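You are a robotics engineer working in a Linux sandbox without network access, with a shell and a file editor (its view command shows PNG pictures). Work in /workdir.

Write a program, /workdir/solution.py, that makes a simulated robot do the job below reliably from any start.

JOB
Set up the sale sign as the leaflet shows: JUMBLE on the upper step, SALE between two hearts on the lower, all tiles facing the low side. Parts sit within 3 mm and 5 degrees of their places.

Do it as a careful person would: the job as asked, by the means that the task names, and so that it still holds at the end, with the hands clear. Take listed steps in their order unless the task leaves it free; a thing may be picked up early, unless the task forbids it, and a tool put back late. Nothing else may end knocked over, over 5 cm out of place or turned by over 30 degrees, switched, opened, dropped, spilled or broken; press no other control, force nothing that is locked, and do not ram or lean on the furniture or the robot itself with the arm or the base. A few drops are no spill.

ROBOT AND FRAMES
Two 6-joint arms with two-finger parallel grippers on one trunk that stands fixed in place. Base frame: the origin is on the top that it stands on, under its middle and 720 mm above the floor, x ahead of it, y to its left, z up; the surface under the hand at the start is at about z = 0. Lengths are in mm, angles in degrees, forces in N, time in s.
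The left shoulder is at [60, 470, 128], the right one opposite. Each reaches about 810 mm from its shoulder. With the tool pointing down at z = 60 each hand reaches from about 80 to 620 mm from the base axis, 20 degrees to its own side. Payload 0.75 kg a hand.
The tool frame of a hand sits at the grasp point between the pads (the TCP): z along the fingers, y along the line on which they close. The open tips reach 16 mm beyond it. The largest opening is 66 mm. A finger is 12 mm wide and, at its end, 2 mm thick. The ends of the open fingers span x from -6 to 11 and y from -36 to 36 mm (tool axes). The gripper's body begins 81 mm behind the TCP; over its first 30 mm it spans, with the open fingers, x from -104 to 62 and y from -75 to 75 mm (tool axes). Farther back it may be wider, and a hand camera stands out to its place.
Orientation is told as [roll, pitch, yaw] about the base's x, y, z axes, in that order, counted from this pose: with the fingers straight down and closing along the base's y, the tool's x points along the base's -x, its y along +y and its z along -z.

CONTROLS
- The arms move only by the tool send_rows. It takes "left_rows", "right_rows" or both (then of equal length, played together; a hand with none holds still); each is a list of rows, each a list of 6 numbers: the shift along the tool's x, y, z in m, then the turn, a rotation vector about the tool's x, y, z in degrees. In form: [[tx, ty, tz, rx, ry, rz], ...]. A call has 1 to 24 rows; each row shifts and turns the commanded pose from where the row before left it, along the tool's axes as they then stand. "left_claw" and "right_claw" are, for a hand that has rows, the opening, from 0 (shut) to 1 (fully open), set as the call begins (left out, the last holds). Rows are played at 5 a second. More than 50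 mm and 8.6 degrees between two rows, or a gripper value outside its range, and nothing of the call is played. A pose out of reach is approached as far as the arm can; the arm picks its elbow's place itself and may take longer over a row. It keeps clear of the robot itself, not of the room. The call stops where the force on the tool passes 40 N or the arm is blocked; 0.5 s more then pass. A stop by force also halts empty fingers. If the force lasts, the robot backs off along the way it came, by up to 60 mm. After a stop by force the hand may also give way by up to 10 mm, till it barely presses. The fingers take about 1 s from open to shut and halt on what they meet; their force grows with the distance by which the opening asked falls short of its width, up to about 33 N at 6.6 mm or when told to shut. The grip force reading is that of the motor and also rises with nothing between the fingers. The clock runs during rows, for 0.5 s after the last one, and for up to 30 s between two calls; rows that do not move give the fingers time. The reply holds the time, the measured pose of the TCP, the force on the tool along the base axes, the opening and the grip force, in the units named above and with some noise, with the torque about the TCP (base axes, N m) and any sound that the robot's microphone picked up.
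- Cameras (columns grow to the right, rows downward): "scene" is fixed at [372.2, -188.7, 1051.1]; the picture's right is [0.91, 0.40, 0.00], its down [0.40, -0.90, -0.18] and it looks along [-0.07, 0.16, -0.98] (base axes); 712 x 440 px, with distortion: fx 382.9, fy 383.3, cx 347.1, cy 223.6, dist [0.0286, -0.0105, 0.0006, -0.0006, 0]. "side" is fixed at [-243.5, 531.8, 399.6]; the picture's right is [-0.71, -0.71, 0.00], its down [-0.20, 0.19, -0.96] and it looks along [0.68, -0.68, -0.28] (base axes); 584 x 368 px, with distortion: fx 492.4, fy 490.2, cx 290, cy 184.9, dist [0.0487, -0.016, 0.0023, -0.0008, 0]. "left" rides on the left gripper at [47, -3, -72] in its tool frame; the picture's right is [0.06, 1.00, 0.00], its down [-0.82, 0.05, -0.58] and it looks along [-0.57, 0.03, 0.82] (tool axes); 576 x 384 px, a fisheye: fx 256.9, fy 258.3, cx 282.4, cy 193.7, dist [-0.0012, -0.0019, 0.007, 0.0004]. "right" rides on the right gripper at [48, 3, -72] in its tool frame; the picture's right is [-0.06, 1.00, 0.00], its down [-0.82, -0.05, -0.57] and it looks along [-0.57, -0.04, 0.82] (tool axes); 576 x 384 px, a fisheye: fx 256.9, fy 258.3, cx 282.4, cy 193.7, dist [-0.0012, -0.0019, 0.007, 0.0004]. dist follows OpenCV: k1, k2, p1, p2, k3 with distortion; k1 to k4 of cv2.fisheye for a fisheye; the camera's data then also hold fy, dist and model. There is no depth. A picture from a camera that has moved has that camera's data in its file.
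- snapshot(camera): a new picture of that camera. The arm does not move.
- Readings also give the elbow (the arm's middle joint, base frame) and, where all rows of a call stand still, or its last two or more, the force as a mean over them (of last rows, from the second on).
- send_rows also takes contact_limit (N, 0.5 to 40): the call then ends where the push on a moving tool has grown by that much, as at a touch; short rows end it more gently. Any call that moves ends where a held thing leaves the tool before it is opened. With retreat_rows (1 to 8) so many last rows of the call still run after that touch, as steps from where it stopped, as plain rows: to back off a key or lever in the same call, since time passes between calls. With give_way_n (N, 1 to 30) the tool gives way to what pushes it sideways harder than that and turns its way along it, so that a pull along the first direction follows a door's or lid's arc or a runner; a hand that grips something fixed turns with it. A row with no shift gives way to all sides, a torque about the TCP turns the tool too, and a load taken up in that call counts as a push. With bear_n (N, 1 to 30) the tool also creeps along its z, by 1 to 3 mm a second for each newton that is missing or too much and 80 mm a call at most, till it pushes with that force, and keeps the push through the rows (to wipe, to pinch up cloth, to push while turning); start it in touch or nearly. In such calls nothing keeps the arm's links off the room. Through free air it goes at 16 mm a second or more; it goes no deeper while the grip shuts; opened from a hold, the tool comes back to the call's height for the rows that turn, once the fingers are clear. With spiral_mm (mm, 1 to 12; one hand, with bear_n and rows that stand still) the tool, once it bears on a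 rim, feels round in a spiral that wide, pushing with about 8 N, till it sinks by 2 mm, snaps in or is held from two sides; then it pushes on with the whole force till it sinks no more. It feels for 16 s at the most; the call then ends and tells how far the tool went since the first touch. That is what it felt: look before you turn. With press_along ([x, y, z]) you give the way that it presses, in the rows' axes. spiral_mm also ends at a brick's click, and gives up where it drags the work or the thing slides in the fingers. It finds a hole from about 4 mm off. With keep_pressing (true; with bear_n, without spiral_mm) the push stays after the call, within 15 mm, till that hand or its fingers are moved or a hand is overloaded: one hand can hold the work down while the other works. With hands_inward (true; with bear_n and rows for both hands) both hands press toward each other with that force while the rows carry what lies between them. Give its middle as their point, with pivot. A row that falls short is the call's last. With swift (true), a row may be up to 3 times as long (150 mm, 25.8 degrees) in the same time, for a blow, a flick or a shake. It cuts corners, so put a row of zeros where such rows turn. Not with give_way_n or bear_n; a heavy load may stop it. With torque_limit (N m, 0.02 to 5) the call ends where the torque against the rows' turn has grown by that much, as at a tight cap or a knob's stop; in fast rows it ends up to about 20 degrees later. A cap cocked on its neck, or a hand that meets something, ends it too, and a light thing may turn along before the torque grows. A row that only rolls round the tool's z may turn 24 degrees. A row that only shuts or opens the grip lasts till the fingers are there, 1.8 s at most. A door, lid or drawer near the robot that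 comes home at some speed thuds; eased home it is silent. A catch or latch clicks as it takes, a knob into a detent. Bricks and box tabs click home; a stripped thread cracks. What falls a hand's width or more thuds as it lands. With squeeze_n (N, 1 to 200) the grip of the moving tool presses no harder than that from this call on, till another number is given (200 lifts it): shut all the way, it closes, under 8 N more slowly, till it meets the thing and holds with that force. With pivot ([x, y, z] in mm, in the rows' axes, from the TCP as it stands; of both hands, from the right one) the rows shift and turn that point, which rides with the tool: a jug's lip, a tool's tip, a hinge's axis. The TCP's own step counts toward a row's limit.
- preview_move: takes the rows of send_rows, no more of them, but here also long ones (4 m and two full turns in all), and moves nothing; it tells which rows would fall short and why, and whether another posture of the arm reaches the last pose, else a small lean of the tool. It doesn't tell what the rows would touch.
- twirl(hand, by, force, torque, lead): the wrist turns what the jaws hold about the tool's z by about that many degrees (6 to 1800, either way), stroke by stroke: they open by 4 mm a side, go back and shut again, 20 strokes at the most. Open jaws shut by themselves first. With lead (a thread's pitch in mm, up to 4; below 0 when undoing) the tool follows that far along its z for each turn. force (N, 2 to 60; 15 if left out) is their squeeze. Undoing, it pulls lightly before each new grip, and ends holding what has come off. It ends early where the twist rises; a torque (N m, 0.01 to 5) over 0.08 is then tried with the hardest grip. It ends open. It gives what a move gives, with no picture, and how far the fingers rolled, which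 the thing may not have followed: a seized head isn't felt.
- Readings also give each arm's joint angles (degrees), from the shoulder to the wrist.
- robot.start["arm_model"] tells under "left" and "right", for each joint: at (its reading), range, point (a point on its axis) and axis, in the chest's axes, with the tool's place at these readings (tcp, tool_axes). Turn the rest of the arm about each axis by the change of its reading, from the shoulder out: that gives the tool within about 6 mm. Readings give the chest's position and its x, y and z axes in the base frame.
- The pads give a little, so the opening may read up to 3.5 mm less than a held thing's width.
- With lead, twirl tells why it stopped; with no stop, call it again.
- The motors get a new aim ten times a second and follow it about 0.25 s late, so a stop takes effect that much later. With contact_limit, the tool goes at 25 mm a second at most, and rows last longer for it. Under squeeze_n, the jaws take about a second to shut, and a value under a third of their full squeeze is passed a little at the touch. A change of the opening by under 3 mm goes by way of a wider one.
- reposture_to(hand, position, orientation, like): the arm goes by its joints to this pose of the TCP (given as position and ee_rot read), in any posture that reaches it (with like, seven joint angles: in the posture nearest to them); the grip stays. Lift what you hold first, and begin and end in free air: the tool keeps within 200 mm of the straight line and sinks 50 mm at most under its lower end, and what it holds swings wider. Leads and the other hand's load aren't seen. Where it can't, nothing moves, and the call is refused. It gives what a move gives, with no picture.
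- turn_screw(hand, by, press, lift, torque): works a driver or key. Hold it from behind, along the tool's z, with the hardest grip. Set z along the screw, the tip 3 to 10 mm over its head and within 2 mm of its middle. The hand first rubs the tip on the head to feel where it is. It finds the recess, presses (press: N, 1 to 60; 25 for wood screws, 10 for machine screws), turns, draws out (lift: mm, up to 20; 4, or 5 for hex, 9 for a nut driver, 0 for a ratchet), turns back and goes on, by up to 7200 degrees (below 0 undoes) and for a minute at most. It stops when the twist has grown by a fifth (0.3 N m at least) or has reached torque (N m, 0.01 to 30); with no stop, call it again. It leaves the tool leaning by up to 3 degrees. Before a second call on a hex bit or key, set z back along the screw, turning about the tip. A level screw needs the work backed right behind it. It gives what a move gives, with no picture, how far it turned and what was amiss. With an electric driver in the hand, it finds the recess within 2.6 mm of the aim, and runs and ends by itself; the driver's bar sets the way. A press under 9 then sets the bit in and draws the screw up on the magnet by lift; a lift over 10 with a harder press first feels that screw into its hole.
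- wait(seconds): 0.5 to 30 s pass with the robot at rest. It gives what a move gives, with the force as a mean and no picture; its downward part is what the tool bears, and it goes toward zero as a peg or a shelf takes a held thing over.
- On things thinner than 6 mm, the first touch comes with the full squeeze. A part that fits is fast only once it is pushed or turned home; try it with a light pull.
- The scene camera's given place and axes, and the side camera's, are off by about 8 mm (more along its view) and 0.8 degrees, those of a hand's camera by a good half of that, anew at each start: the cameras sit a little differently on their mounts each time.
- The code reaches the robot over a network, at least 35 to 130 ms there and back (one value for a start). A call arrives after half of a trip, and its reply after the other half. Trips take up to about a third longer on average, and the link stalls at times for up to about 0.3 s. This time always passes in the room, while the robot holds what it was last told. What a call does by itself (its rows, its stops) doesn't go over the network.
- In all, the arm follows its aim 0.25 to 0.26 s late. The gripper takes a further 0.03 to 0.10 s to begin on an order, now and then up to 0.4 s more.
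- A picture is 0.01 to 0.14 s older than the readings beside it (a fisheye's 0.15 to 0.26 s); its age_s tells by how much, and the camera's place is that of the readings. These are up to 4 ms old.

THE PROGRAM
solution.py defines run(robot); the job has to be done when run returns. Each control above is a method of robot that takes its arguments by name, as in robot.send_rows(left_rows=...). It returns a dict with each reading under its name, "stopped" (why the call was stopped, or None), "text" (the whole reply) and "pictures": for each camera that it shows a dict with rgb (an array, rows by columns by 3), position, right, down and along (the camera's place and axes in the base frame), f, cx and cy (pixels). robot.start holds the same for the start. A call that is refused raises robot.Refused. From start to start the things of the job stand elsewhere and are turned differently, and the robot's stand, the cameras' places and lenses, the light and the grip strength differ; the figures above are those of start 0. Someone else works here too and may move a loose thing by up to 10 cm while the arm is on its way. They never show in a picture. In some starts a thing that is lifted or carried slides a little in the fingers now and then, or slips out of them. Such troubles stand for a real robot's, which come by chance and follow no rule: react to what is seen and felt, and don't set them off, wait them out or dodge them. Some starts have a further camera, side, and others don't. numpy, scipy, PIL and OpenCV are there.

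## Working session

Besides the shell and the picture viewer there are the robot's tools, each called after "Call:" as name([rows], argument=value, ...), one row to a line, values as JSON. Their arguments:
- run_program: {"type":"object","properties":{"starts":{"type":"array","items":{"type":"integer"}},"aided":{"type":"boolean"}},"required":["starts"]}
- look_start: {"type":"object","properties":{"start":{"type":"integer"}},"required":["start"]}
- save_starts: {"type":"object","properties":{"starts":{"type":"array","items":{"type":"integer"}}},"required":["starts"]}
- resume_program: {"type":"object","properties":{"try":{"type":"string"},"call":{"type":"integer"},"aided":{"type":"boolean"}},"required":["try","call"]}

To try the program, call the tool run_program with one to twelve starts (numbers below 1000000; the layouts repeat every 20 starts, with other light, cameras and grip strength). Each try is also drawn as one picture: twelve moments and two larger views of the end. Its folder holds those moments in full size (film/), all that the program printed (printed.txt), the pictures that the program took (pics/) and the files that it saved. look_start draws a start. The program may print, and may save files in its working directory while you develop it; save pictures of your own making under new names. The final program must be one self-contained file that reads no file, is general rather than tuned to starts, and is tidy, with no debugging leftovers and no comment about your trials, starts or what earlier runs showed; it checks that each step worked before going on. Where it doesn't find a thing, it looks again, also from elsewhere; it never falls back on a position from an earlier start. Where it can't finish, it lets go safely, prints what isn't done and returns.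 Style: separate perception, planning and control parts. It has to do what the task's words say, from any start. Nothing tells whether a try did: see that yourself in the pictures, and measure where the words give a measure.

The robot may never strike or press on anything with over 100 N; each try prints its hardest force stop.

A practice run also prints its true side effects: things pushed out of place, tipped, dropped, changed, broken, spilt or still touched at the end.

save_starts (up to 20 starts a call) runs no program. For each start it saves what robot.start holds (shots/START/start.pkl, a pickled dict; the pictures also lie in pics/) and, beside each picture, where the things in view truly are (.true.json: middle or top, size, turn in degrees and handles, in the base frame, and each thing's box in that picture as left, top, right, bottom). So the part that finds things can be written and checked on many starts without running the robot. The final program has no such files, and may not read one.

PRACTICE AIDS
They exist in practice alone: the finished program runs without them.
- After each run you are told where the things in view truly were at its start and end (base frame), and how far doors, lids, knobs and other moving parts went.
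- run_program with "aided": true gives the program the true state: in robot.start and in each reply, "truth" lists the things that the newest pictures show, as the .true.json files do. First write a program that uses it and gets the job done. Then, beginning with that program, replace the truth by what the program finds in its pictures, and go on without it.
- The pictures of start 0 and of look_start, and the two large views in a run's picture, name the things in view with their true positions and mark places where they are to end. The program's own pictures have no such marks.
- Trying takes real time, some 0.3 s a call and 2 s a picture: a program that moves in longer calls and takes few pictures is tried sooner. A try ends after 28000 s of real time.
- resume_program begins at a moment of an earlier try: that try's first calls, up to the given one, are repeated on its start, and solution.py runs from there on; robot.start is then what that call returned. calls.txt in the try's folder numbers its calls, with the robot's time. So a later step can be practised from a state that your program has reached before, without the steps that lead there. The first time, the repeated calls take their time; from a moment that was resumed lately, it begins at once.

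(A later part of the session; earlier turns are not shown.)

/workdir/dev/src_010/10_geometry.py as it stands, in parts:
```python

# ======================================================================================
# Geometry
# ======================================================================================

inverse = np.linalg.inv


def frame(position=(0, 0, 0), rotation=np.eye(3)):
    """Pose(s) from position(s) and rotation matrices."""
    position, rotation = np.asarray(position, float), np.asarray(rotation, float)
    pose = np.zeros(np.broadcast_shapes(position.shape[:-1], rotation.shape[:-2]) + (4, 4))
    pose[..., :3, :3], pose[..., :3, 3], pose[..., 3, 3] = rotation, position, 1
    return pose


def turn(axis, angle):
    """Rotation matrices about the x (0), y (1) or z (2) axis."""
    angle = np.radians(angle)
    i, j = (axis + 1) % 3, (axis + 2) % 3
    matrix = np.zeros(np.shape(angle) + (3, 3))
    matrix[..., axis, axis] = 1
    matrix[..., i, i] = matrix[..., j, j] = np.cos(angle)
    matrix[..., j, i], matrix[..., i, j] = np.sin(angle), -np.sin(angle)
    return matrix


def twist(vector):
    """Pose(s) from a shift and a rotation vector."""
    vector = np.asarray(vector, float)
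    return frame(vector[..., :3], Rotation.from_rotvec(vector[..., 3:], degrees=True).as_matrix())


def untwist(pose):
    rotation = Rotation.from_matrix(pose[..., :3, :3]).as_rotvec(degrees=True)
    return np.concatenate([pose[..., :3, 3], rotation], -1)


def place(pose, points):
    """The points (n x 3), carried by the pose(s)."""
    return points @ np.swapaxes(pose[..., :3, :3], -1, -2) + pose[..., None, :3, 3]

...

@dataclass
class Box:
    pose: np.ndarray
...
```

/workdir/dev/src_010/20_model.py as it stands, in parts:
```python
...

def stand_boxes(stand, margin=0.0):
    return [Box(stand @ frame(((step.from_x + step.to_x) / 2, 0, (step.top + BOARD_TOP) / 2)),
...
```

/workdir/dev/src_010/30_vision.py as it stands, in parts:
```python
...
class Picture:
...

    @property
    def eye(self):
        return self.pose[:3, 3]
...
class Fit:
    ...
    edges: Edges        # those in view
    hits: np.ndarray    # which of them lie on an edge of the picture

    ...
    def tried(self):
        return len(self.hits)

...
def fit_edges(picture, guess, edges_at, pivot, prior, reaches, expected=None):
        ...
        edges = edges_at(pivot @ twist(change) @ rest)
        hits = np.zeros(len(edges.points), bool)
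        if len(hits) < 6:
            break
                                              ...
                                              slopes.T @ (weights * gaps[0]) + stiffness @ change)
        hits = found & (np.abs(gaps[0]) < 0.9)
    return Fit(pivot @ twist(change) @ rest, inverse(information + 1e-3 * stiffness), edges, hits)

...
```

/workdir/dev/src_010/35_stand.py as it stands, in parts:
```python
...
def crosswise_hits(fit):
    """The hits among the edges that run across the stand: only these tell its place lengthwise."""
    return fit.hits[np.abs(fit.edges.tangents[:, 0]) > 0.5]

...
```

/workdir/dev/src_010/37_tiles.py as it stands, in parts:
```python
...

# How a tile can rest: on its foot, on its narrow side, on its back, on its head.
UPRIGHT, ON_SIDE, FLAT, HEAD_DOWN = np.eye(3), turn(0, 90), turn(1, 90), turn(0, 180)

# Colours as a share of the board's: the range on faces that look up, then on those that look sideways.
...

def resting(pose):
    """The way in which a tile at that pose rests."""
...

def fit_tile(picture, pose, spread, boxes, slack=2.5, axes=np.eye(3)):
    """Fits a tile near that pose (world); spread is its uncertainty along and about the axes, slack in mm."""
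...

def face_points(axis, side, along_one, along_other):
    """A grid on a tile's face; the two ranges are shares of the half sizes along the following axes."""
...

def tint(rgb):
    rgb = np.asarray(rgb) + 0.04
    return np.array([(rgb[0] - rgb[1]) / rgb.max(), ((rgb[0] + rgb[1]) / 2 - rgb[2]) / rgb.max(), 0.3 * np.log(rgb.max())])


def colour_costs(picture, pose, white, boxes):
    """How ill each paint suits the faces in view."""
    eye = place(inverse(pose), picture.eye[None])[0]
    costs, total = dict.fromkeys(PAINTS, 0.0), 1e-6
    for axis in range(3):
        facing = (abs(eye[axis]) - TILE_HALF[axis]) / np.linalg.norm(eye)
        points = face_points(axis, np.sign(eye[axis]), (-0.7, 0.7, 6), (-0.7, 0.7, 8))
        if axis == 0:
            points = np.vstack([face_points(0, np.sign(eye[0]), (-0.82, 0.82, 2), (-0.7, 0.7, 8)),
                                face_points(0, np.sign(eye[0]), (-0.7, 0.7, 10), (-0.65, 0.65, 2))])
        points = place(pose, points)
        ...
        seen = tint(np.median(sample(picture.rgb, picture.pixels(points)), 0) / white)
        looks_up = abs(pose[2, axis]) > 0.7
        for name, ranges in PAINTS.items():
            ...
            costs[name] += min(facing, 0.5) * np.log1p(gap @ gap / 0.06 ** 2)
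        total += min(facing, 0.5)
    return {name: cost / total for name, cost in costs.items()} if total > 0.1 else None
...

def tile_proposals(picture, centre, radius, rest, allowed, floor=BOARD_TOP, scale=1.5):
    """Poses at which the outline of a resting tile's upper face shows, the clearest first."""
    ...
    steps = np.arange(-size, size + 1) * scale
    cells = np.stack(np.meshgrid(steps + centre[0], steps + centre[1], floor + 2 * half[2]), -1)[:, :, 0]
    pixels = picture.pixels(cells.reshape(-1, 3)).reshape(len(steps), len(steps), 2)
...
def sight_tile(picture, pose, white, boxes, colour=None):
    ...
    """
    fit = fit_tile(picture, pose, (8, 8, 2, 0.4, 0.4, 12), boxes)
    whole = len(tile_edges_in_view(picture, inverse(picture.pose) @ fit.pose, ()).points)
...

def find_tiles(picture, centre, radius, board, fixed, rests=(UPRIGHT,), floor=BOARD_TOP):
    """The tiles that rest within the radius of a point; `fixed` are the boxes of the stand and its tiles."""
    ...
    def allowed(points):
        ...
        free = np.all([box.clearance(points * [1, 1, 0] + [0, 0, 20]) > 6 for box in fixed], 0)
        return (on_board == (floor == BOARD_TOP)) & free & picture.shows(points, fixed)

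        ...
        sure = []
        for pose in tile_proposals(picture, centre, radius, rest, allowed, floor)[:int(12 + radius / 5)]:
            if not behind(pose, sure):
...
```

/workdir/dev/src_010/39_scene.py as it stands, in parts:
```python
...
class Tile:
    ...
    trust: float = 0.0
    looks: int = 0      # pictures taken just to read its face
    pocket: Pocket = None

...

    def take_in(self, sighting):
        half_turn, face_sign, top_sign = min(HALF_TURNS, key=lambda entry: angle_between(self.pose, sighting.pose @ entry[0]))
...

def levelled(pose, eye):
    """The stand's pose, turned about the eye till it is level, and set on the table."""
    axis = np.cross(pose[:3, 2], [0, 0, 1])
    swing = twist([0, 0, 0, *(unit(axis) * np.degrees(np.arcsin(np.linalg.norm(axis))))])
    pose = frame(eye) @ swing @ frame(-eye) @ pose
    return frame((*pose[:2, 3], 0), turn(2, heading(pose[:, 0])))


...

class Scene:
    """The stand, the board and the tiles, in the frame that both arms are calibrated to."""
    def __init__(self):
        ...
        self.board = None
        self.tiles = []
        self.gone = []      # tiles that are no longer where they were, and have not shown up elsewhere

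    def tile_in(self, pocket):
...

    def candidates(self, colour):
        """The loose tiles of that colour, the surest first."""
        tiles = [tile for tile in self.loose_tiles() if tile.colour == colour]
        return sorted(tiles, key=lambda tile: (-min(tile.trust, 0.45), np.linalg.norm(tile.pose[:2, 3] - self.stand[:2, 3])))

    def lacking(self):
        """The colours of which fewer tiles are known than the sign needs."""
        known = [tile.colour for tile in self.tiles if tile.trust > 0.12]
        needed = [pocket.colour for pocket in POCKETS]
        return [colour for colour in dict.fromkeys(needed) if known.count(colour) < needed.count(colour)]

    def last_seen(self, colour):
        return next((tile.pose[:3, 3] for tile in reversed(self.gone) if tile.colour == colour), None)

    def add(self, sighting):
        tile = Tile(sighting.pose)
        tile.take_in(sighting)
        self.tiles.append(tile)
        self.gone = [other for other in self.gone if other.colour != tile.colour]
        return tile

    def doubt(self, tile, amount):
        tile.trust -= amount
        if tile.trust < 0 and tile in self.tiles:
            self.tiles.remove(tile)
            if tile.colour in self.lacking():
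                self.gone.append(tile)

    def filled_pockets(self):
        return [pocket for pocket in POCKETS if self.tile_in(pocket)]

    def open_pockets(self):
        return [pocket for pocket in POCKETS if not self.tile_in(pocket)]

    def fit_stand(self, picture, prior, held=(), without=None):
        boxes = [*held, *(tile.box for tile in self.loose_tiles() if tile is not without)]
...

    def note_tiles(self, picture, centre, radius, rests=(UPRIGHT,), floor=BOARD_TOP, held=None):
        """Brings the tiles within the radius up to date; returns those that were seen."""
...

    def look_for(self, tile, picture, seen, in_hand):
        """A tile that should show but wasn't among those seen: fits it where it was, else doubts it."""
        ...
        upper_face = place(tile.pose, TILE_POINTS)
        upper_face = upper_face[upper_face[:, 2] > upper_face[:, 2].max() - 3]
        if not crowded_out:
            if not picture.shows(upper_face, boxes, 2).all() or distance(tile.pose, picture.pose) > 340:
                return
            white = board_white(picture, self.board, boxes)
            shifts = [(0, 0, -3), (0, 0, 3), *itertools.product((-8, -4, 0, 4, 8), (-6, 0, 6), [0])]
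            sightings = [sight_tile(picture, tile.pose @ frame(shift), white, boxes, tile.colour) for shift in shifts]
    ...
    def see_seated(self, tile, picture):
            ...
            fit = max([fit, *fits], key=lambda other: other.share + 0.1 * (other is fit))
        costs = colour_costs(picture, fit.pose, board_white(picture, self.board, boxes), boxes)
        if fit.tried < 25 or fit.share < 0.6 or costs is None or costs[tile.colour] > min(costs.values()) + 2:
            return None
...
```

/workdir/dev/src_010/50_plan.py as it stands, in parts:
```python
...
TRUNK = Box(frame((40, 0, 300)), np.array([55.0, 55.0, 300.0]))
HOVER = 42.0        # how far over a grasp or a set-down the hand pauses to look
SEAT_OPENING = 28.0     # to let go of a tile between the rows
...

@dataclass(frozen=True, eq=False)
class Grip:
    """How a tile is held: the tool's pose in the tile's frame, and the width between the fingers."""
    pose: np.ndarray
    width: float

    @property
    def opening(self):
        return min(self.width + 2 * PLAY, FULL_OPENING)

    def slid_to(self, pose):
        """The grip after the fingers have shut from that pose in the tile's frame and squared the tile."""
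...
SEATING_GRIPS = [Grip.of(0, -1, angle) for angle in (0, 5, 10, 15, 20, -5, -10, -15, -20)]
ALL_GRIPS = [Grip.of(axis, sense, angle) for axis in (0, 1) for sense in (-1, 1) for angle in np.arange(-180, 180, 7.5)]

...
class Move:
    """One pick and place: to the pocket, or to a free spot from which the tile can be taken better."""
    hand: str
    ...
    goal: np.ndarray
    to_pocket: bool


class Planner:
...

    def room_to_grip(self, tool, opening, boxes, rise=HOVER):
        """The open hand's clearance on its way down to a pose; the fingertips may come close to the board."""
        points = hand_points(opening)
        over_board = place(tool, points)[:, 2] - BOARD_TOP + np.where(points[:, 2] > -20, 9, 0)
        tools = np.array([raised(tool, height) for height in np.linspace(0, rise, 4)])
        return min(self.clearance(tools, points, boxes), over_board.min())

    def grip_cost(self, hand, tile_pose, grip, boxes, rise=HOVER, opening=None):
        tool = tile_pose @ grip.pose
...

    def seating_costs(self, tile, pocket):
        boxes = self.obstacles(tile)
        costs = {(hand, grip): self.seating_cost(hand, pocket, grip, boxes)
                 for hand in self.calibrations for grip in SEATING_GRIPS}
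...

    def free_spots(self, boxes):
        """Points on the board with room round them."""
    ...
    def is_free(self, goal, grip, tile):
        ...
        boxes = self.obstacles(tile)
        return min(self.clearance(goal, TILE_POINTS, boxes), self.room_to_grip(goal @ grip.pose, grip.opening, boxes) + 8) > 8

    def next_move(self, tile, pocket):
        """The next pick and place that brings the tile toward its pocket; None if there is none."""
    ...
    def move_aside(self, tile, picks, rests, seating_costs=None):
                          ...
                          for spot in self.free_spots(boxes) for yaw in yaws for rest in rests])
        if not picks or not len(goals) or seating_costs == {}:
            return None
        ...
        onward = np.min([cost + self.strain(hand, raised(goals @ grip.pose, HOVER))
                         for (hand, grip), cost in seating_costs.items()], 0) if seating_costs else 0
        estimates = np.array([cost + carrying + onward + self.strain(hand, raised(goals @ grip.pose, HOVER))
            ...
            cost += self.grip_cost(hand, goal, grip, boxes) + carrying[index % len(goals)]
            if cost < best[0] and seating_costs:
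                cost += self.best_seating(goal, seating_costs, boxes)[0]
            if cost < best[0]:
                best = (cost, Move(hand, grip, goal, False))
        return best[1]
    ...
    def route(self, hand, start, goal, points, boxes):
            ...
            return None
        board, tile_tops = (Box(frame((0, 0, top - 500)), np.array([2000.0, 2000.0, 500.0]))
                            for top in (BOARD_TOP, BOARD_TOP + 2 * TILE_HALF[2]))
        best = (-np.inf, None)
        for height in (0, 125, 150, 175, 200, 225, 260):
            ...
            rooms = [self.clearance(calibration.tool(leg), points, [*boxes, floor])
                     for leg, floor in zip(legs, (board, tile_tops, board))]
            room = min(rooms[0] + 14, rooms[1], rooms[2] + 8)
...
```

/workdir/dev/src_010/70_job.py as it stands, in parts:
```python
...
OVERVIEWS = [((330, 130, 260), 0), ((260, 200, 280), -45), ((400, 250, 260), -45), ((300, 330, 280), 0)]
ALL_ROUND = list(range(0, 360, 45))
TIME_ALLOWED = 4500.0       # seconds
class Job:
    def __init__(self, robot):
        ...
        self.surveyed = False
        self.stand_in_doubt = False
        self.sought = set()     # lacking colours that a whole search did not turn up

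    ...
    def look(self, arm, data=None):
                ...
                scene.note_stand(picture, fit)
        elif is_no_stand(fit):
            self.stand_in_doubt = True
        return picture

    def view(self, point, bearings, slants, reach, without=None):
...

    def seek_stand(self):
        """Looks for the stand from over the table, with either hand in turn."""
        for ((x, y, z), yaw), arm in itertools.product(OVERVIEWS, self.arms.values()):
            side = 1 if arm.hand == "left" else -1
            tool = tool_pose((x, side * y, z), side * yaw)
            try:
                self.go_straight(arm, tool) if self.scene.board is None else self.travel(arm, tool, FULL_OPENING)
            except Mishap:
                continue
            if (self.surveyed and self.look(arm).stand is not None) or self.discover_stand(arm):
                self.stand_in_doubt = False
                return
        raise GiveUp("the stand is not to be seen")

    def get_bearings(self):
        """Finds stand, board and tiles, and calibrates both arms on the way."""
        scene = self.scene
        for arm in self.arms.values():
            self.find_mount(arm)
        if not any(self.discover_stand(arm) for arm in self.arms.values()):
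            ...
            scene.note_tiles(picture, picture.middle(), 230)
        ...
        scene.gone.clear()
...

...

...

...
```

```bash
cd /workdir && PYTHONPATH=dev python - <<'EOF'
from ed import *
# ---- fits keep their gaps
between('src/30_vision.py','''    hits: np.ndarray    # which''','''    @property
    def matched''','''    gaps: np.ndarray    # pixels from each to the picture's edge; infinite where there is none

    @property
    def hits(self):
        return self.gaps < 0.9

''')
sub('src/30_vision.py','return len(self.hits)','return len(self.gaps)')
sub('src/30_vision.py','''        hits = np.zeros(len(edges.points), bool)
        if len(hits) < 6:''','''        misses = np.full(len(edges.points), np.inf)
        if len(misses) < 6:''')
sub('src/30_vision.py','''        hits = found & (np.abs(gaps[0]) < 0.9)
''','''        misses[found] = np.abs(gaps[0, found])
''')
sub('src/30_vision.py','edges, hits)','edges, misses)')
sub('src/35_stand.py','return fit.hits[np.abs(fit.edges.tangents[:, 0]) > 0.5]','return fit.gaps[np.abs(fit.edges.tangents[:, 1]) < 0.5] < 1.3')
# ---- colours, vectorised
between('src/37_tiles.py','def tint(rgb):','def colour_costs','''def tint(rgb):
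    red, green, blue = np.moveaxis(np.asarray(rgb) + 0.04, -1, 0)
    most = np.maximum(red, np.maximum(green, blue))
    return np.stack([(red - green) / most, ((red + green) / 2 - blue) / most, 0.3 * np.log(most)], -1)


def paint_cost(tints, name, looks_up):
    """How ill the tint(s) suit a paint."""
    start, end = tint(PAINTS[name][0 if looks_up else 1])
    along = np.clip((tints - start) @ (end - start) / ((end - start) @ (end - start)), 0, 1)
    gap = (tints - start - along[..., None] * (end - start)) * [1, 1, 1 if looks_up else 0.5]
    return np.log1p((gap * gap).sum(-1) / 0.06 ** 2)


''')
between('src/37_tiles.py','''        looks_up = abs(pose''','''        total += min(facing''','''        for name in PAINTS:
            costs[name] += min(facing, 0.5) * paint_cost(seen, name, abs(pose[2, axis]) > 0.7)
''')
between('src/37_tiles.py','def fit_tile(','def face_points','''def fit_tile(picture, pose, spread, boxes, slack=2.5):
    """Fits a tile near that pose (world); spread is its uncertainty along and about the world's axes."""
    back = inverse(picture.pose)
    reach = float(np.clip(slack * picture.focal[0] / distance(pose, picture.pose), 2.5, 14))
    prior = np.diag(np.square(spread)) if np.ndim(spread) == 1 else spread
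    fit = fit_edges(picture, back @ pose, lambda guess: tile_edges_in_view(picture, guess, boxes),
                    back @ frame(pose[:3, 3]), prior, (reach, max(reach / 2, 2.5), 2, 2))
    return replace(fit, pose=picture.pose @ fit.pose)


''')
sub('src/37_tiles.py','''def resting(pose):''','''def laid_level(pose):
    """The pose that a tile takes on the board when it is let go near this one."""
    axis = np.abs(pose[2, :3]).argmax()
    return frame((*pose[:2, 3], BOARD_TOP + TILE_HALF[axis]), righting(pose[:3, axis] * np.sign(pose[2, axis])) @ pose[:3, :3])


def is_askew(pose):
    """Whether a tile at that pose does anything but rest level on the board."""
    return angle_between(pose, laid_level(pose)) > 7 or distance(pose, laid_level(pose)) > 4


def resting(pose):''')
between('src/39_scene.py','def levelled(pose, eye):','class Scene:','''def levelled(pose, eye):
    """The stand's pose, turned about the eye till it is level, and set on the table."""
    pose = frame(eye, righting(pose[:3, 2])) @ frame(-eye) @ pose
    return frame((*pose[:2, 3], 0), turn(2, heading(pose[:, 0])))


''')
sub('src/10_geometry.py','''@dataclass
class Box:''','''def righting(direction):
    """The least rotation that makes a direction, which points upward, vertical."""
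    axis = np.cross(direction, [0, 0, 1])
    return Rotation.from_rotvec(unit(axis) * np.arcsin(np.linalg.norm(axis))).as_matrix()


@dataclass
class Box:''')
sub('src/37_tiles.py','allowed, floor=BOARD_TOP, scale=1.5)','allowed, scale=1.5)')
sub('src/37_tiles.py','floor + 2 * half[2]','BOARD_TOP + 2 * half[2]')
sub('src/37_tiles.py','rests=(UPRIGHT,), floor=BOARD_TOP):','rests):')
sub('src/37_tiles.py','(on_board == (floor == BOARD_TOP)) & free','on_board & free')
sub('src/37_tiles.py','rest, allowed, floor)[','rest, allowed)[')
sub('src/37_tiles.py','''    fit = fit_tile(picture, pose, (8, 8, 2, 0.4, 0.4, 12), boxes)''','''    fit = fit_tile(picture, pose, (3, 3, 2, 3, 3, 3) if is_askew(pose) else (8, 8, 2, 0.4, 0.4, 12), boxes)''')
open('/workdir/src/38_fallen.py','w').write('''

# ======================================================================================
# Perception: a fallen tile, which may lie anyhow
# ======================================================================================

def tile_skin():
    """Patches of a tile's surface: their middles, and their outward normals scaled by their areas."""
    middles, areas = [], []
    for axis, side in itertools.product(range(3), (-1, 1)):
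        counts = [int(2 + TILE_HALF[(axis + step) % 3] / 6) for step in (1, 2)]
        points = face_points(axis, side, *((1 / count - 1, 1 - 1 / count, count) for count in counts))
        middles.append(points)
        areas += [side * np.eye(3)[axis] * 4 * TILE_HALF.prod() / TILE_HALF[axis] / len(points)] * len(points)
    return np.vstack(middles), np.array(areas)


SKIN_POINTS, SKIN_AREAS = tile_skin()


def paint_map(picture, colour, white, twins):
    """+1 on patches of that paint, glyphs included, and -1 elsewhere; 0 on known tiles that have it too."""
    tints = tint(blurred(picture.rgb, 0.7) / white)
    costs = {name: np.minimum(paint_cost(tints, name, True), paint_cost(tints, name, False)) for name in PAINTS}
    own = costs.pop(colour)
    patches = ((own < np.min(list(costs.values()), 0) + 0.1) & (own < 3)).astype(np.uint8)
    patches = cv2.morphologyEx(patches, cv2.MORPH_OPEN, np.ones((2, 2), np.uint8))
    patches = cv2.morphologyEx(patches, cv2.MORPH_CLOSE, np.ones((5, 5), np.uint8))
    cv2.drawContours(patches, cv2.findContours(patches, cv2.RETR_EXTERNAL, cv2.CHAIN_APPROX_SIMPLE)[0], -1, 1, -1)
    paint = (2.0 * patches - 1).astype(np.float32)
    for twin in twins:
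        cv2.fillConvexPoly(paint, cv2.convexHull(picture.pixels(place(twin, TILE_POINTS * 1.15)).astype(np.int32)), 0)
    return paint * picture.clear


def painted_spot(pictures, paints, centre, radius, board, boxes):
    """The point within the radius that looks most like the middle of a tile in all paint maps; or None."""
    steps = np.arange(-radius, radius + 1, 7.0)
    points = np.stack(np.meshgrid(steps + centre[0], steps + centre[1], np.arange(9, 170, 8.0)), -1).reshape(-1, 3)
    ahead = place(inverse(board), points)[:, 0] - BOARD_HALF[0]
    support = np.min([points[:, 2] - BOARD_TOP, *(box.clearance(points) for box in boxes)], 0)
    points = points[(ahead < 0) & (support < 36) & np.all([box.clearance(points) > 4 for box in boxes], 0)]
    scores = -0.001 * points[:, 2]
    for picture, paint in zip(pictures, paints):
        scores += sample(blurred(paint, 4), picture.pixels(points)) * picture.shows(points, boxes)
    return points[scores.argmax()] if scores.max() > 0.35 * len(pictures) else None


def covering_poses(pictures, paints, spot, boxes):
    """Poses near the spot at which a tile would cover the painted patches well."""
    def score(vectors):
        poses = twist(vectors)
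        points, areas = place(poses, SKIN_POINTS), SKIN_AREAS @ np.swapaxes(poses[:, :3, :3], 1, 2)
        flat = points.reshape(-1, 3)
        room = np.min([flat[:, 2], *(box.clearance(flat) for box in boxes)], 0).reshape(len(poses), -1).min(1)
        total = 60 * len(pictures) * np.minimum(room + 1, 0)
        for picture, paint in zip(pictures, paints):
            shown = np.maximum((areas * unit(picture.eye - points)).sum(-1), 0)
            shown *= ~hidden_by(boxes, picture.eye, flat).reshape(shown.shape)
            total += (shown * sample(paint, picture.pixels(points))).sum(1)
        return total

    random = np.random.default_rng(0)
    for _ in range(4):
        starts = np.c_[spot + random.normal(0, 5, (600, 3)), Rotation.random(600, random).as_rotvec(degrees=True)]
        yield twist(search(score, starts, np.diag([4, 4, 4, 14, 14, 14]), 7, 150)[0])


def fit_in_all(pictures, pose, boxes):
    """Fits a tile that may lie anyhow to several pictures: its pose, and its fit in each."""
    for spread, slack in ((4, 4), (2, 2.5)):
        covariance = np.diag([1, 1, 1, 4, 4, 4]) * spread ** 2
        for picture in pictures:
            fit = fit_tile(picture, pose, covariance, boxes, slack)
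            pose = fit.pose
            covariance = inverse(inverse(covariance) + inverse(fit.covariance)) + 0.3 * np.eye(6)
    return pose, [fit_tile(picture, pose, (0.5, 0.5, 0.5, 0.3, 0.3, 0.3), boxes) for picture in pictures]


def sight_fallen(pictures, whites, colour, guesses, boxes):
    """A tile of that colour near one of the guessed poses, as all the pictures show it; or None."""
    best = (12, None)
    for guess in guesses:
        pose, fits = fit_in_all(pictures, guess, boxes)
        pose = pose if is_askew(pose) else laid_level(pose)
        costs = [colour_costs(picture, pose, white, boxes) for picture, white in zip(pictures, whites)]
        costs = {name: np.mean([each[name] for each in costs if each] or [0]) for name in PAINTS}
        merit = sum(fit.matched - 0.5 * fit.tried for fit in fits)
        if merit > best[0] and costs[colour] < min(costs.values()) + 0.5:
            face, top = np.sum([read_glyph(picture, pose, boxes) for picture in pictures], 0)
            paints = {name: 10.0 * (name != colour) for name in PAINTS if name not in BACKGROUNDS}
            best = (merit, Sighting(pose, 1.0, 1.0, paints, face, top))
    return best[1]
''')
EOF
./build.sh; cd dev; python t6.py 010_start26
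```

```text
010_start26 77 0.09s; not stand 0 no_stand 0.0 share pct [0.56 0.62 0.83] max drift [0.8  1.02 0.28] end [0.42 0.85 0.11]
   seats 12 ok 12.0 none 0.0 share [0.86 0.97] max [0.4  1.37 1.06 2.07 0.44 0.68]
```

```bash
cd /workdir && PYTHONPATH=dev python - <<'EOF'
from ed import *
S='src/39_scene.py'
sub(S,'''    looks: int = 0      # pictures taken just to read its face
''','''    looks: int = 0      # pictures taken just to read its face, since it was last set down
    fallen: bool = False
''')
sub(S,'''    def take_in(self, sighting):''','''    @property
    def unread(self):
        """Whether another look is worth while, to tell face from back or top from foot."""
        return self.looks < 3 and (self.face < SURE or (self.top < SURE and self.pose[2, 0] < 0.5))

    def take_in(self, sighting):''')
sub(S,'''def levelled(pose, eye):''','''@dataclass(frozen=True, eq=False)
class Home:
    """Where a spare tile stood at first."""
    colour: str
    pose: np.ndarray

    def __str__(self):
        return f"the {self.colour} spare tile in its place"


def levelled(pose, eye):''')
sub(S,'''        self.tiles = []
''','''        self.tiles = []
        self.homes = []
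''')
between(S,'''    def candidates(self''','''    def last_seen''','''    def candidates(self, colour):
        """The loose tiles of that colour: the surest first, then the fallen, then the nearest to the stand."""
        return sorted((tile for tile in self.loose_tiles() if tile.colour == colour),
                      key=lambda tile: (-min(tile.trust, 0.45), not tile.fallen, distance(tile.pose, self.stand)))

    def lacking(self):
        """The colours of which fewer tiles are known than there should be."""
        known = [tile.colour for tile in self.tiles if tile.trust > 0.12]
        needed = [target.colour for target in (*POCKETS, *self.homes)]
        return [colour for colour in dict.fromkeys(needed) if known.count(colour) < needed.count(colour)]

    def is_done(self, target):
        """Whether a pocket is filled, or a spare tile has either not fallen or is back at its home."""
        if isinstance(target, Pocket):
            return self.tile_in(target) is not None
        return all(not tile.fallen or (distance(tile.pose, target.pose) < 25 and angle_between(tile.pose, target.pose) < 20)
                   for tile in self.candidates(target.colour)[:1])

    def undone(self):
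        return [target for target in (*POCKETS, *self.homes) if not self.is_done(target)]

    def take_stock(self):
        """Closes the first survey, in which all tiles stand on their feet."""
        for tile in self.tiles:
            tile.top = 2.0 if tile.upright else -2.0
            tile.face_forward()
        spares = [self.candidates(colour) for colour in PAINTS if colour not in COLOUR_OF.values()]
        self.homes = [Home(tiles[0].colour, tiles[0].pose) for tiles in spares if tiles and tiles[0].trust > 0.3]
        self.gone.clear()

''')
sub(S,'''        tile = Tile(sighting.pose)
        tile.take_in(sighting)''','''        standing = resting(sighting.pose) is UPRIGHT and not is_askew(sighting.pose)
        tile = Tile(sighting.pose, top=0.6 * sighting.pose[2, 2] * standing, fallen=not standing)
        tile.take_in(sighting)''')
between(S,'''    def note_tiles(self''','''    def look_for''','''    def note_tiles(self, picture, centre, radius, rests=(UPRIGHT,), held=None):
        """Brings the tiles within the radius up to date; returns those that were seen."""
        in_hand = [Box(held.pose, TILE_HALF + 2)] if held else []
        near = [tile for tile in self.loose_tiles()
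                if tile is not held and np.linalg.norm(tile.pose[:2, 3] - centre[:2]) < radius]
        otherwise = [tile for tile in near if is_askew(tile.pose) or not any(resting(tile.pose) is rest for rest in rests)]
        seen = []
        for tile in otherwise:
            self.look_for(tile, picture, seen, in_hand)
        boxes = [*self.fixed_boxes(), *in_hand, *(tile.box for tile in otherwise if tile in self.tiles)]
        for sighting in find_tiles(picture, centre, radius, self.board, boxes, rests):
            tile = next((tile for tile in self.loose_tiles() if tile not in seen and tile.matches(sighting)), None)
            if tile:
                tile.take_in(sighting)
                seen.append(tile)
            elif sighting.quality > 0.7:
                seen.append(self.add(sighting))
        for tile in near:
            if tile not in seen and tile not in otherwise:
                self.look_for(tile, picture, seen, in_hand)
        return seen

    def paint_maps(self, pictures, colour):
        twins = [tile.pose for tile in self.tiles if tile.colour == colour and tile.trust > 0.12]
        return [paint_map(picture, colour, self.white_in(picture), twins) for picture in pictures]

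    def white_in(self, picture):
        return board_white(picture, self.board, self.fixed_boxes())

    def stray_paint(self, picture, colour, centre, radius):
        """Where the picture shows a patch of that paint that no known tile accounts for; or None."""
        paints = self.paint_maps([picture], colour)
        return painted_spot([picture], paints, centre, radius, self.board, self.fixed_boxes())

    def note_stray(self, pictures, colour, spot):
        """Makes out, from several pictures, a tile of that colour near the spot, however it lies."""
        paints = self.paint_maps(pictures, colour)
        board = Box(raised(self.board, BOARD_TOP / 2), np.append(BOARD_HALF, BOARD_TOP / 2))
        boxes = [board, *stand_boxes(self.stand, -1),
                 *(tile.box for tile in self.tiles if tile.pocket or (tile.trust > 0.5 and tile.colour == colour))]
        spot = painted_spot(pictures, paints, spot, 70, self.board, boxes)
        if spot is not None:
            boxes = [box for box in boxes if box.clearance(spot[None]) < 110]
            level = find_tiles(pictures[-1], spot, 40, self.board, self.fixed_boxes(), ALL_RESTS)
            guesses = [*covering_poses(pictures, paints, spot, boxes), *(sighting.pose for sighting in level)]
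            sighting = sight_fallen(pictures, [self.white_in(picture) for picture in pictures], colour, guesses,
                                    [box for box in boxes if box is not board])
            if sighting:
                self.add(sighting)

''')
sub(S,'''            white = board_white(picture, self.board, boxes)
            shifts''','''            white = self.white_in(picture)
            shifts''')
sub(S,'''board_white(picture, self.board, boxes), boxes)
        if fit.tried < 25''','''self.white_in(picture), boxes)
        if fit.tried < 25''')
sub(S,'''        upper_face = upper_face[upper_face[:, 2] > upper_face[:, 2].max() - 3]
''','''        upper_face = upper_face[upper_face[:, 2] > upper_face[:, 2].max() - 3]
''')
sub('src/37_tiles.py','''# How a tile can rest: on its foot, on its narrow side, on its back, on its head.
UPRIGHT, ON_SIDE, FLAT, HEAD_DOWN = np.eye(3), turn(0, 90), turn(1, 90), turn(0, 180)
''','''# How a tile can rest: on its foot, on its narrow side, on its back.
ALL_RESTS = UPRIGHT, ON_SIDE, FLAT = np.eye(3), turn(0, 90), turn(1, 90)
LYING = (ON_SIDE, ON_SIDE.T, FLAT, FLAT.T)
''')
P='src/50_plan.py'
sub(P,'''ALL_GRIPS =''','''RIGHTING_GRIPS = [Grip.of(*way) for way in itertools.product((0, 1), (-1, 1), (-45, 45))]
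ALL_GRIPS =''')
between(P,'''    def room_to_grip''','''    def grip_cost''','''    def room_to_grip(self, tool, opening, boxes, rise=HOVER):
        """The open hand's clearance on its way down to a pose."""
        tools = np.array([raised(tool, height) for height in np.linspace(0, rise, 4)])
        return self.clearance(tools, hand_points(opening), [*boxes, TABLE, board_box(self.scene.board)])

''')
sub(P,'''HOVER = 42.0''','''TABLE = Box(frame((0, 0, -500)), np.array([2000.0, 2000.0, 500.0]))
HOVER = 42.0''')
sub(P,'''        board, tile_tops = (Box(frame((0, 0, top - 500)), np.array([2000.0, 2000.0, 500.0]))
                            for top in (BOARD_TOP, BOARD_TOP + 2 * TILE_HALF[2]))
''','''        tile_tops = Box(raised(TABLE.pose, BOARD_TOP + 2 * TILE_HALF[2]), TABLE.half)
''')
sub(P,'zip(legs, (board, tile_tops, board))','zip(legs, (TABLE, tile_tops, TABLE))')
sub('src/20_model.py','''def stand_boxes(''','''def board_box(board):
    return Box(raised(board, BOARD_TOP / 2), np.append(BOARD_HALF, BOARD_TOP / 2))


def stand_boxes(''')
sub(S,'''Box(raised(self.board, BOARD_TOP / 2), np.append(BOARD_HALF, BOARD_TOP / 2))''','board_box(self.board)')
between(P,'''    def seating_costs(self''','''    def free_spots''','''    def placing_costs(self, tile, target):
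        """The cost of each way (hand, grip) by which the tile can be put into its pocket or at its home."""
        boxes = self.obstacles(tile)
        if isinstance(target, Pocket):
            costs = {(hand, grip): self.seating_cost(hand, target, grip, boxes)
                     for hand in self.calibrations for grip in SEATING_GRIPS}
        else:
            costs = {(hand, grip): self.grip_cost(hand, target.pose, grip, boxes)
                     for hand in self.calibrations for grip in STANDING_GRIPS}
        return {way: cost for way, cost in costs.items() if np.isfinite(cost)}

    def best_way(self, tile_pose, placing_costs, boxes):
        """The cheapest of those ways by which a tile can also be taken from that pose: cost, hand, grip."""
        best = (np.inf, None, None)
        for (hand, grip), cost in sorted(placing_costs.items(), key=lambda item: item[1]):
            if cost < best[0]:
                cost += self.grip_cost(hand, tile_pose, grip, boxes)
                best = min(best, (cost, hand, grip), key=lambda way: way[0])
        return best

''')
sub(P,'''RIGHTING_GRIPS =''','''STANDING_GRIPS = [Grip.of(*way) for way in itertools.product((0, 1), (-1, 1), (-15, 0, 15))]
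RIGHTING_GRIPS =''')
between(P,'''    def next_move(self''','''        boxes = self.obstacles(tile)
        yaws''','''    def next_move(self, tile, target):
        """The next pick and place that brings the tile toward its pocket or home; None if there is none."""
        boxes = self.obstacles(tile)
        placing_costs = self.placing_costs(tile, target)
        if not placing_costs:
            return None
        cost, hand, grip = self.best_way(tile.pose, placing_costs, boxes)
        if cost < 12 and (hand == "right" or not any(way[0] == "right" for way in placing_costs)):
            return Move(hand, grip, None if isinstance(target, Pocket) else target.pose)
        picks = [(self.grip_cost(hand, tile.pose, grip, boxes) + grip.width / 16, hand, grip)
                 for hand in self.calibrations for grip in ALL_GRIPS]
        picks = [pick for pick in picks if np.isfinite(pick[0])]
        righting_costs = dict.fromkeys(itertools.product(self.calibrations, RIGHTING_GRIPS), 0.0)
        return (self.move_aside(tile, picks, (UPRIGHT,), placing_costs) or self.move_aside(tile, picks, (UPRIGHT,))
                or self.move_aside(tile, picks, LYING, righting_costs))

    def move_aside(self, tile, picks, rests, onward_costs=None):
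        """The cheapest move by one of the picks (cost, hand, grip) that lays the tile on a free spot.

        With onward costs, it has to be a spot from which the tile can be taken by one of those ways.
        """
''')
sub(P,'''if not picks or not len(goals) or seating_costs == {}:''','''if not picks or not len(goals):''')
sub(P,'''in seating_costs.items()], 0) if seating_costs else 0''','''in onward_costs.items()], 0) if onward_costs else 0''')
sub(P,'''            if cost < best[0] and seating_costs:
                cost += self.best_seating(goal, seating_costs, boxes)[0]''','''            if cost < best[0] and onward_costs:
                cost += self.best_way(goal, onward_costs, boxes)[0]''')
sub(P,'Move(hand, grip, goal, False)','Move(hand, grip, goal)')
sub(P,'''    """One pick and place: to the pocket, or to a free spot from which the tile can be taken better."""''','''    """One pick and place: to a pose on the board or, without one, to the tile's pocket."""''')
sub(P,'''    to_pocket: bool
''','')
sub(P,'''        return min(self.clearance(goal, TILE_POINTS, boxes), self.room_to_grip(goal @ grip.pose, grip.opening, boxes) + 8) > 8''','''        return self.clearance(goal, TILE_POINTS, boxes) > 8 and self.room_to_grip(goal @ grip.pose, grip.opening, boxes) > -2''')
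J='src/70_job.py'
sub(J,'''        self.stand_in_doubt = False
        self.sought''','''        self.doubted_from = None    # the camera's pose for a picture that lacked the stand, till that is cleared up
        self.poor_views = []        # camera poses from which that proved a false alarm
        self.sought''')
sub(J,'''        elif is_no_stand(fit):
            self.stand_in_doubt = True
        return picture
''','''        elif is_no_stand(fit) and all(distance(picture.pose, pose) > 25 for pose in self.poor_views):
            self.doubted_from = picture.pose
        return picture

    @property
    def stand_in_doubt(self):
        return self.doubted_from is not None
''')
between(J,'''    def seek_stand(self):''','''    def get_bearings''','''    def seek_stand(self):
        """Looks for the stand from high over the table, with either hand in turn."""
        doubted_from = self.doubted_from
        for arm in self.arms.values():
            if arm.tool[2, 3] < OVER_ALL:
                self.go_straight(arm, self.planner.within_reach(arm.hand, raised(arm.tool, OVER_ALL - arm.tool[2, 3])))
        for ((x, y, z), yaw), arm in itertools.product(OVERVIEWS, self.arms.values()):
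            side = 1 if arm.hand == "left" else -1
            tool = tool_pose((x, side * y, z), side * yaw)
            with suppress(Mishap):
                self.travel(arm, tool, None if arm.tile else FULL_OPENING) if self.surveyed else self.go_straight(arm, tool)
                unmoved = self.surveyed and self.look(arm).stand is not None
                if unmoved or self.discover_stand(arm):
                    self.poor_views = [*self.poor_views, doubted_from] if unmoved else []
                    self.doubted_from = None
                    return
        raise GiveUp("the stand is not to be seen")

''')
sub(J,'ALL_ROUND =','OVER_ALL = 210.0      # a height of the hand at which a held tile clears the whole sign\nALL_ROUND =')
between(J,'''        for tile in scene.tiles:
            if not tile.upright and''','''        self.surveyed = True''','''        scene.take_stock()
''')
between(J,'''        for point in points:
            picture = self.view(point, ALL_ROUND''','''    def view_sign''','''        for point in points:
            picture = self.view(point, ALL_ROUND, (15, 30), 250)
            if self.stand_in_doubt:
                return
            if picture is not None:
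                spot = scene.stray_paint(picture, colour, point, 170)
                if spot is not None:
                    views = [self.view(spot, bearing + np.array([0, 30, -30]), (35, 22), 200) for bearing in (0, 120, 240)]
                    scene.note_stray([picture, *filter(None, views)], colour, spot)
                scene.note_tiles(picture, point, 170, ALL_RESTS)
                if colour not in scene.lacking():
                    return
        self.sought.add(colour)

''')
sub(J,'''        tile.pose = laid_level(tile.pose)
''','''        tile.pose, tile.looks = laid_level(tile.pose), 0
''')
sub(J,'''((UPRIGHT,), (FLAT, FLAT.T, ON_SIDE, ON_SIDE.T, HEAD_DOWN))''','((UPRIGHT,), LYING)')
sub(J,'''        """After a mishap: notes a tile that is lost, lays down one that is held, and raises the hand."""''','''        """After a mishap: notes a tile that is lost, and raises a hand that is among things."""''')
sub(J,'''            self.rise(arm, 35, 8)
        if arm.tile:
            self.put_aside(arm)
''','''            self.rise(arm, 35, 8)
''')
between(J,'''    def advance(self''','''    def attempt(self''','''    def advance(self, target):
        """The next step toward filling a pocket or a spare tile's home; False if there is none."""
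        lacking = [colour for colour in self.scene.lacking() if colour not in self.sought]
        if self.stand_in_doubt or lacking:
            self.seek_stand() if self.stand_in_doubt else self.search(lacking[0])
            return True
        for tile in self.scene.candidates(target.colour):
            if tile.unread:
                self.read_face(tile)
                return True
            move = self.planner.next_move(tile, target)
            if move:
                arm = self.arms[move.hand]
                if self.take(arm, tile, move.grip):
                    self.seat(arm, target) if move.goal is None else self.set_down(arm, move.goal)
                return True
        return False

    def recover(self):
        """Gets both hands empty and clear."""
        for _ in range(4):
            try:
                for arm in self.arms.values():
                    self.clear_hand(arm)
                if self.stand_in_doubt:
                    self.seek_stand()
                for arm in self.arms.values():
                    if arm.tile:
                        self.put_aside(arm)
                return
            except Mishap as mishap:
                print(f"Mishap while clearing the hands: {mishap}")
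        for arm in self.arms.values():
            if arm.tile:
                self.let_go(arm)

''')
between(J,'''    def fill(self''','''    def withdraw''','''    def fill(self, target):
        for _ in range(24):
            if self.scene.is_done(target) or self.attempt(self.advance, target) is False:
                return

    def set_up_sign(self):
        self.get_bearings()
        for _ in range(4):
            self.sought.clear()
            for target in (*POCKETS, *self.scene.homes):
                self.fill(target)
            if self.attempt(self.inspect) and not self.scene.undone():
                return
        raise GiveUp("the tries are used up")

''')
sub(J,'''[str(pocket) for pocket in self.scene.open_pockets()]''','''[str(target) for target in self.scene.undone()]''')
between(S,'''    def open_pockets(self):''','''    def fit_stand''','')
sub('dev/t9.py','open_pockets','undone')
EOF
./build.sh; python -c "import sys; sys.path.insert(0,'dev'); import lib"; python -m pyflakes dev/lib.py 2>&1 | head; grep -n "open_pockets\|seating_costs\|HEAD_DOWN\|to_pocket\|stand_in_doubt =" src/*.py
```

```text
python3.13: No module named pyflakes
```

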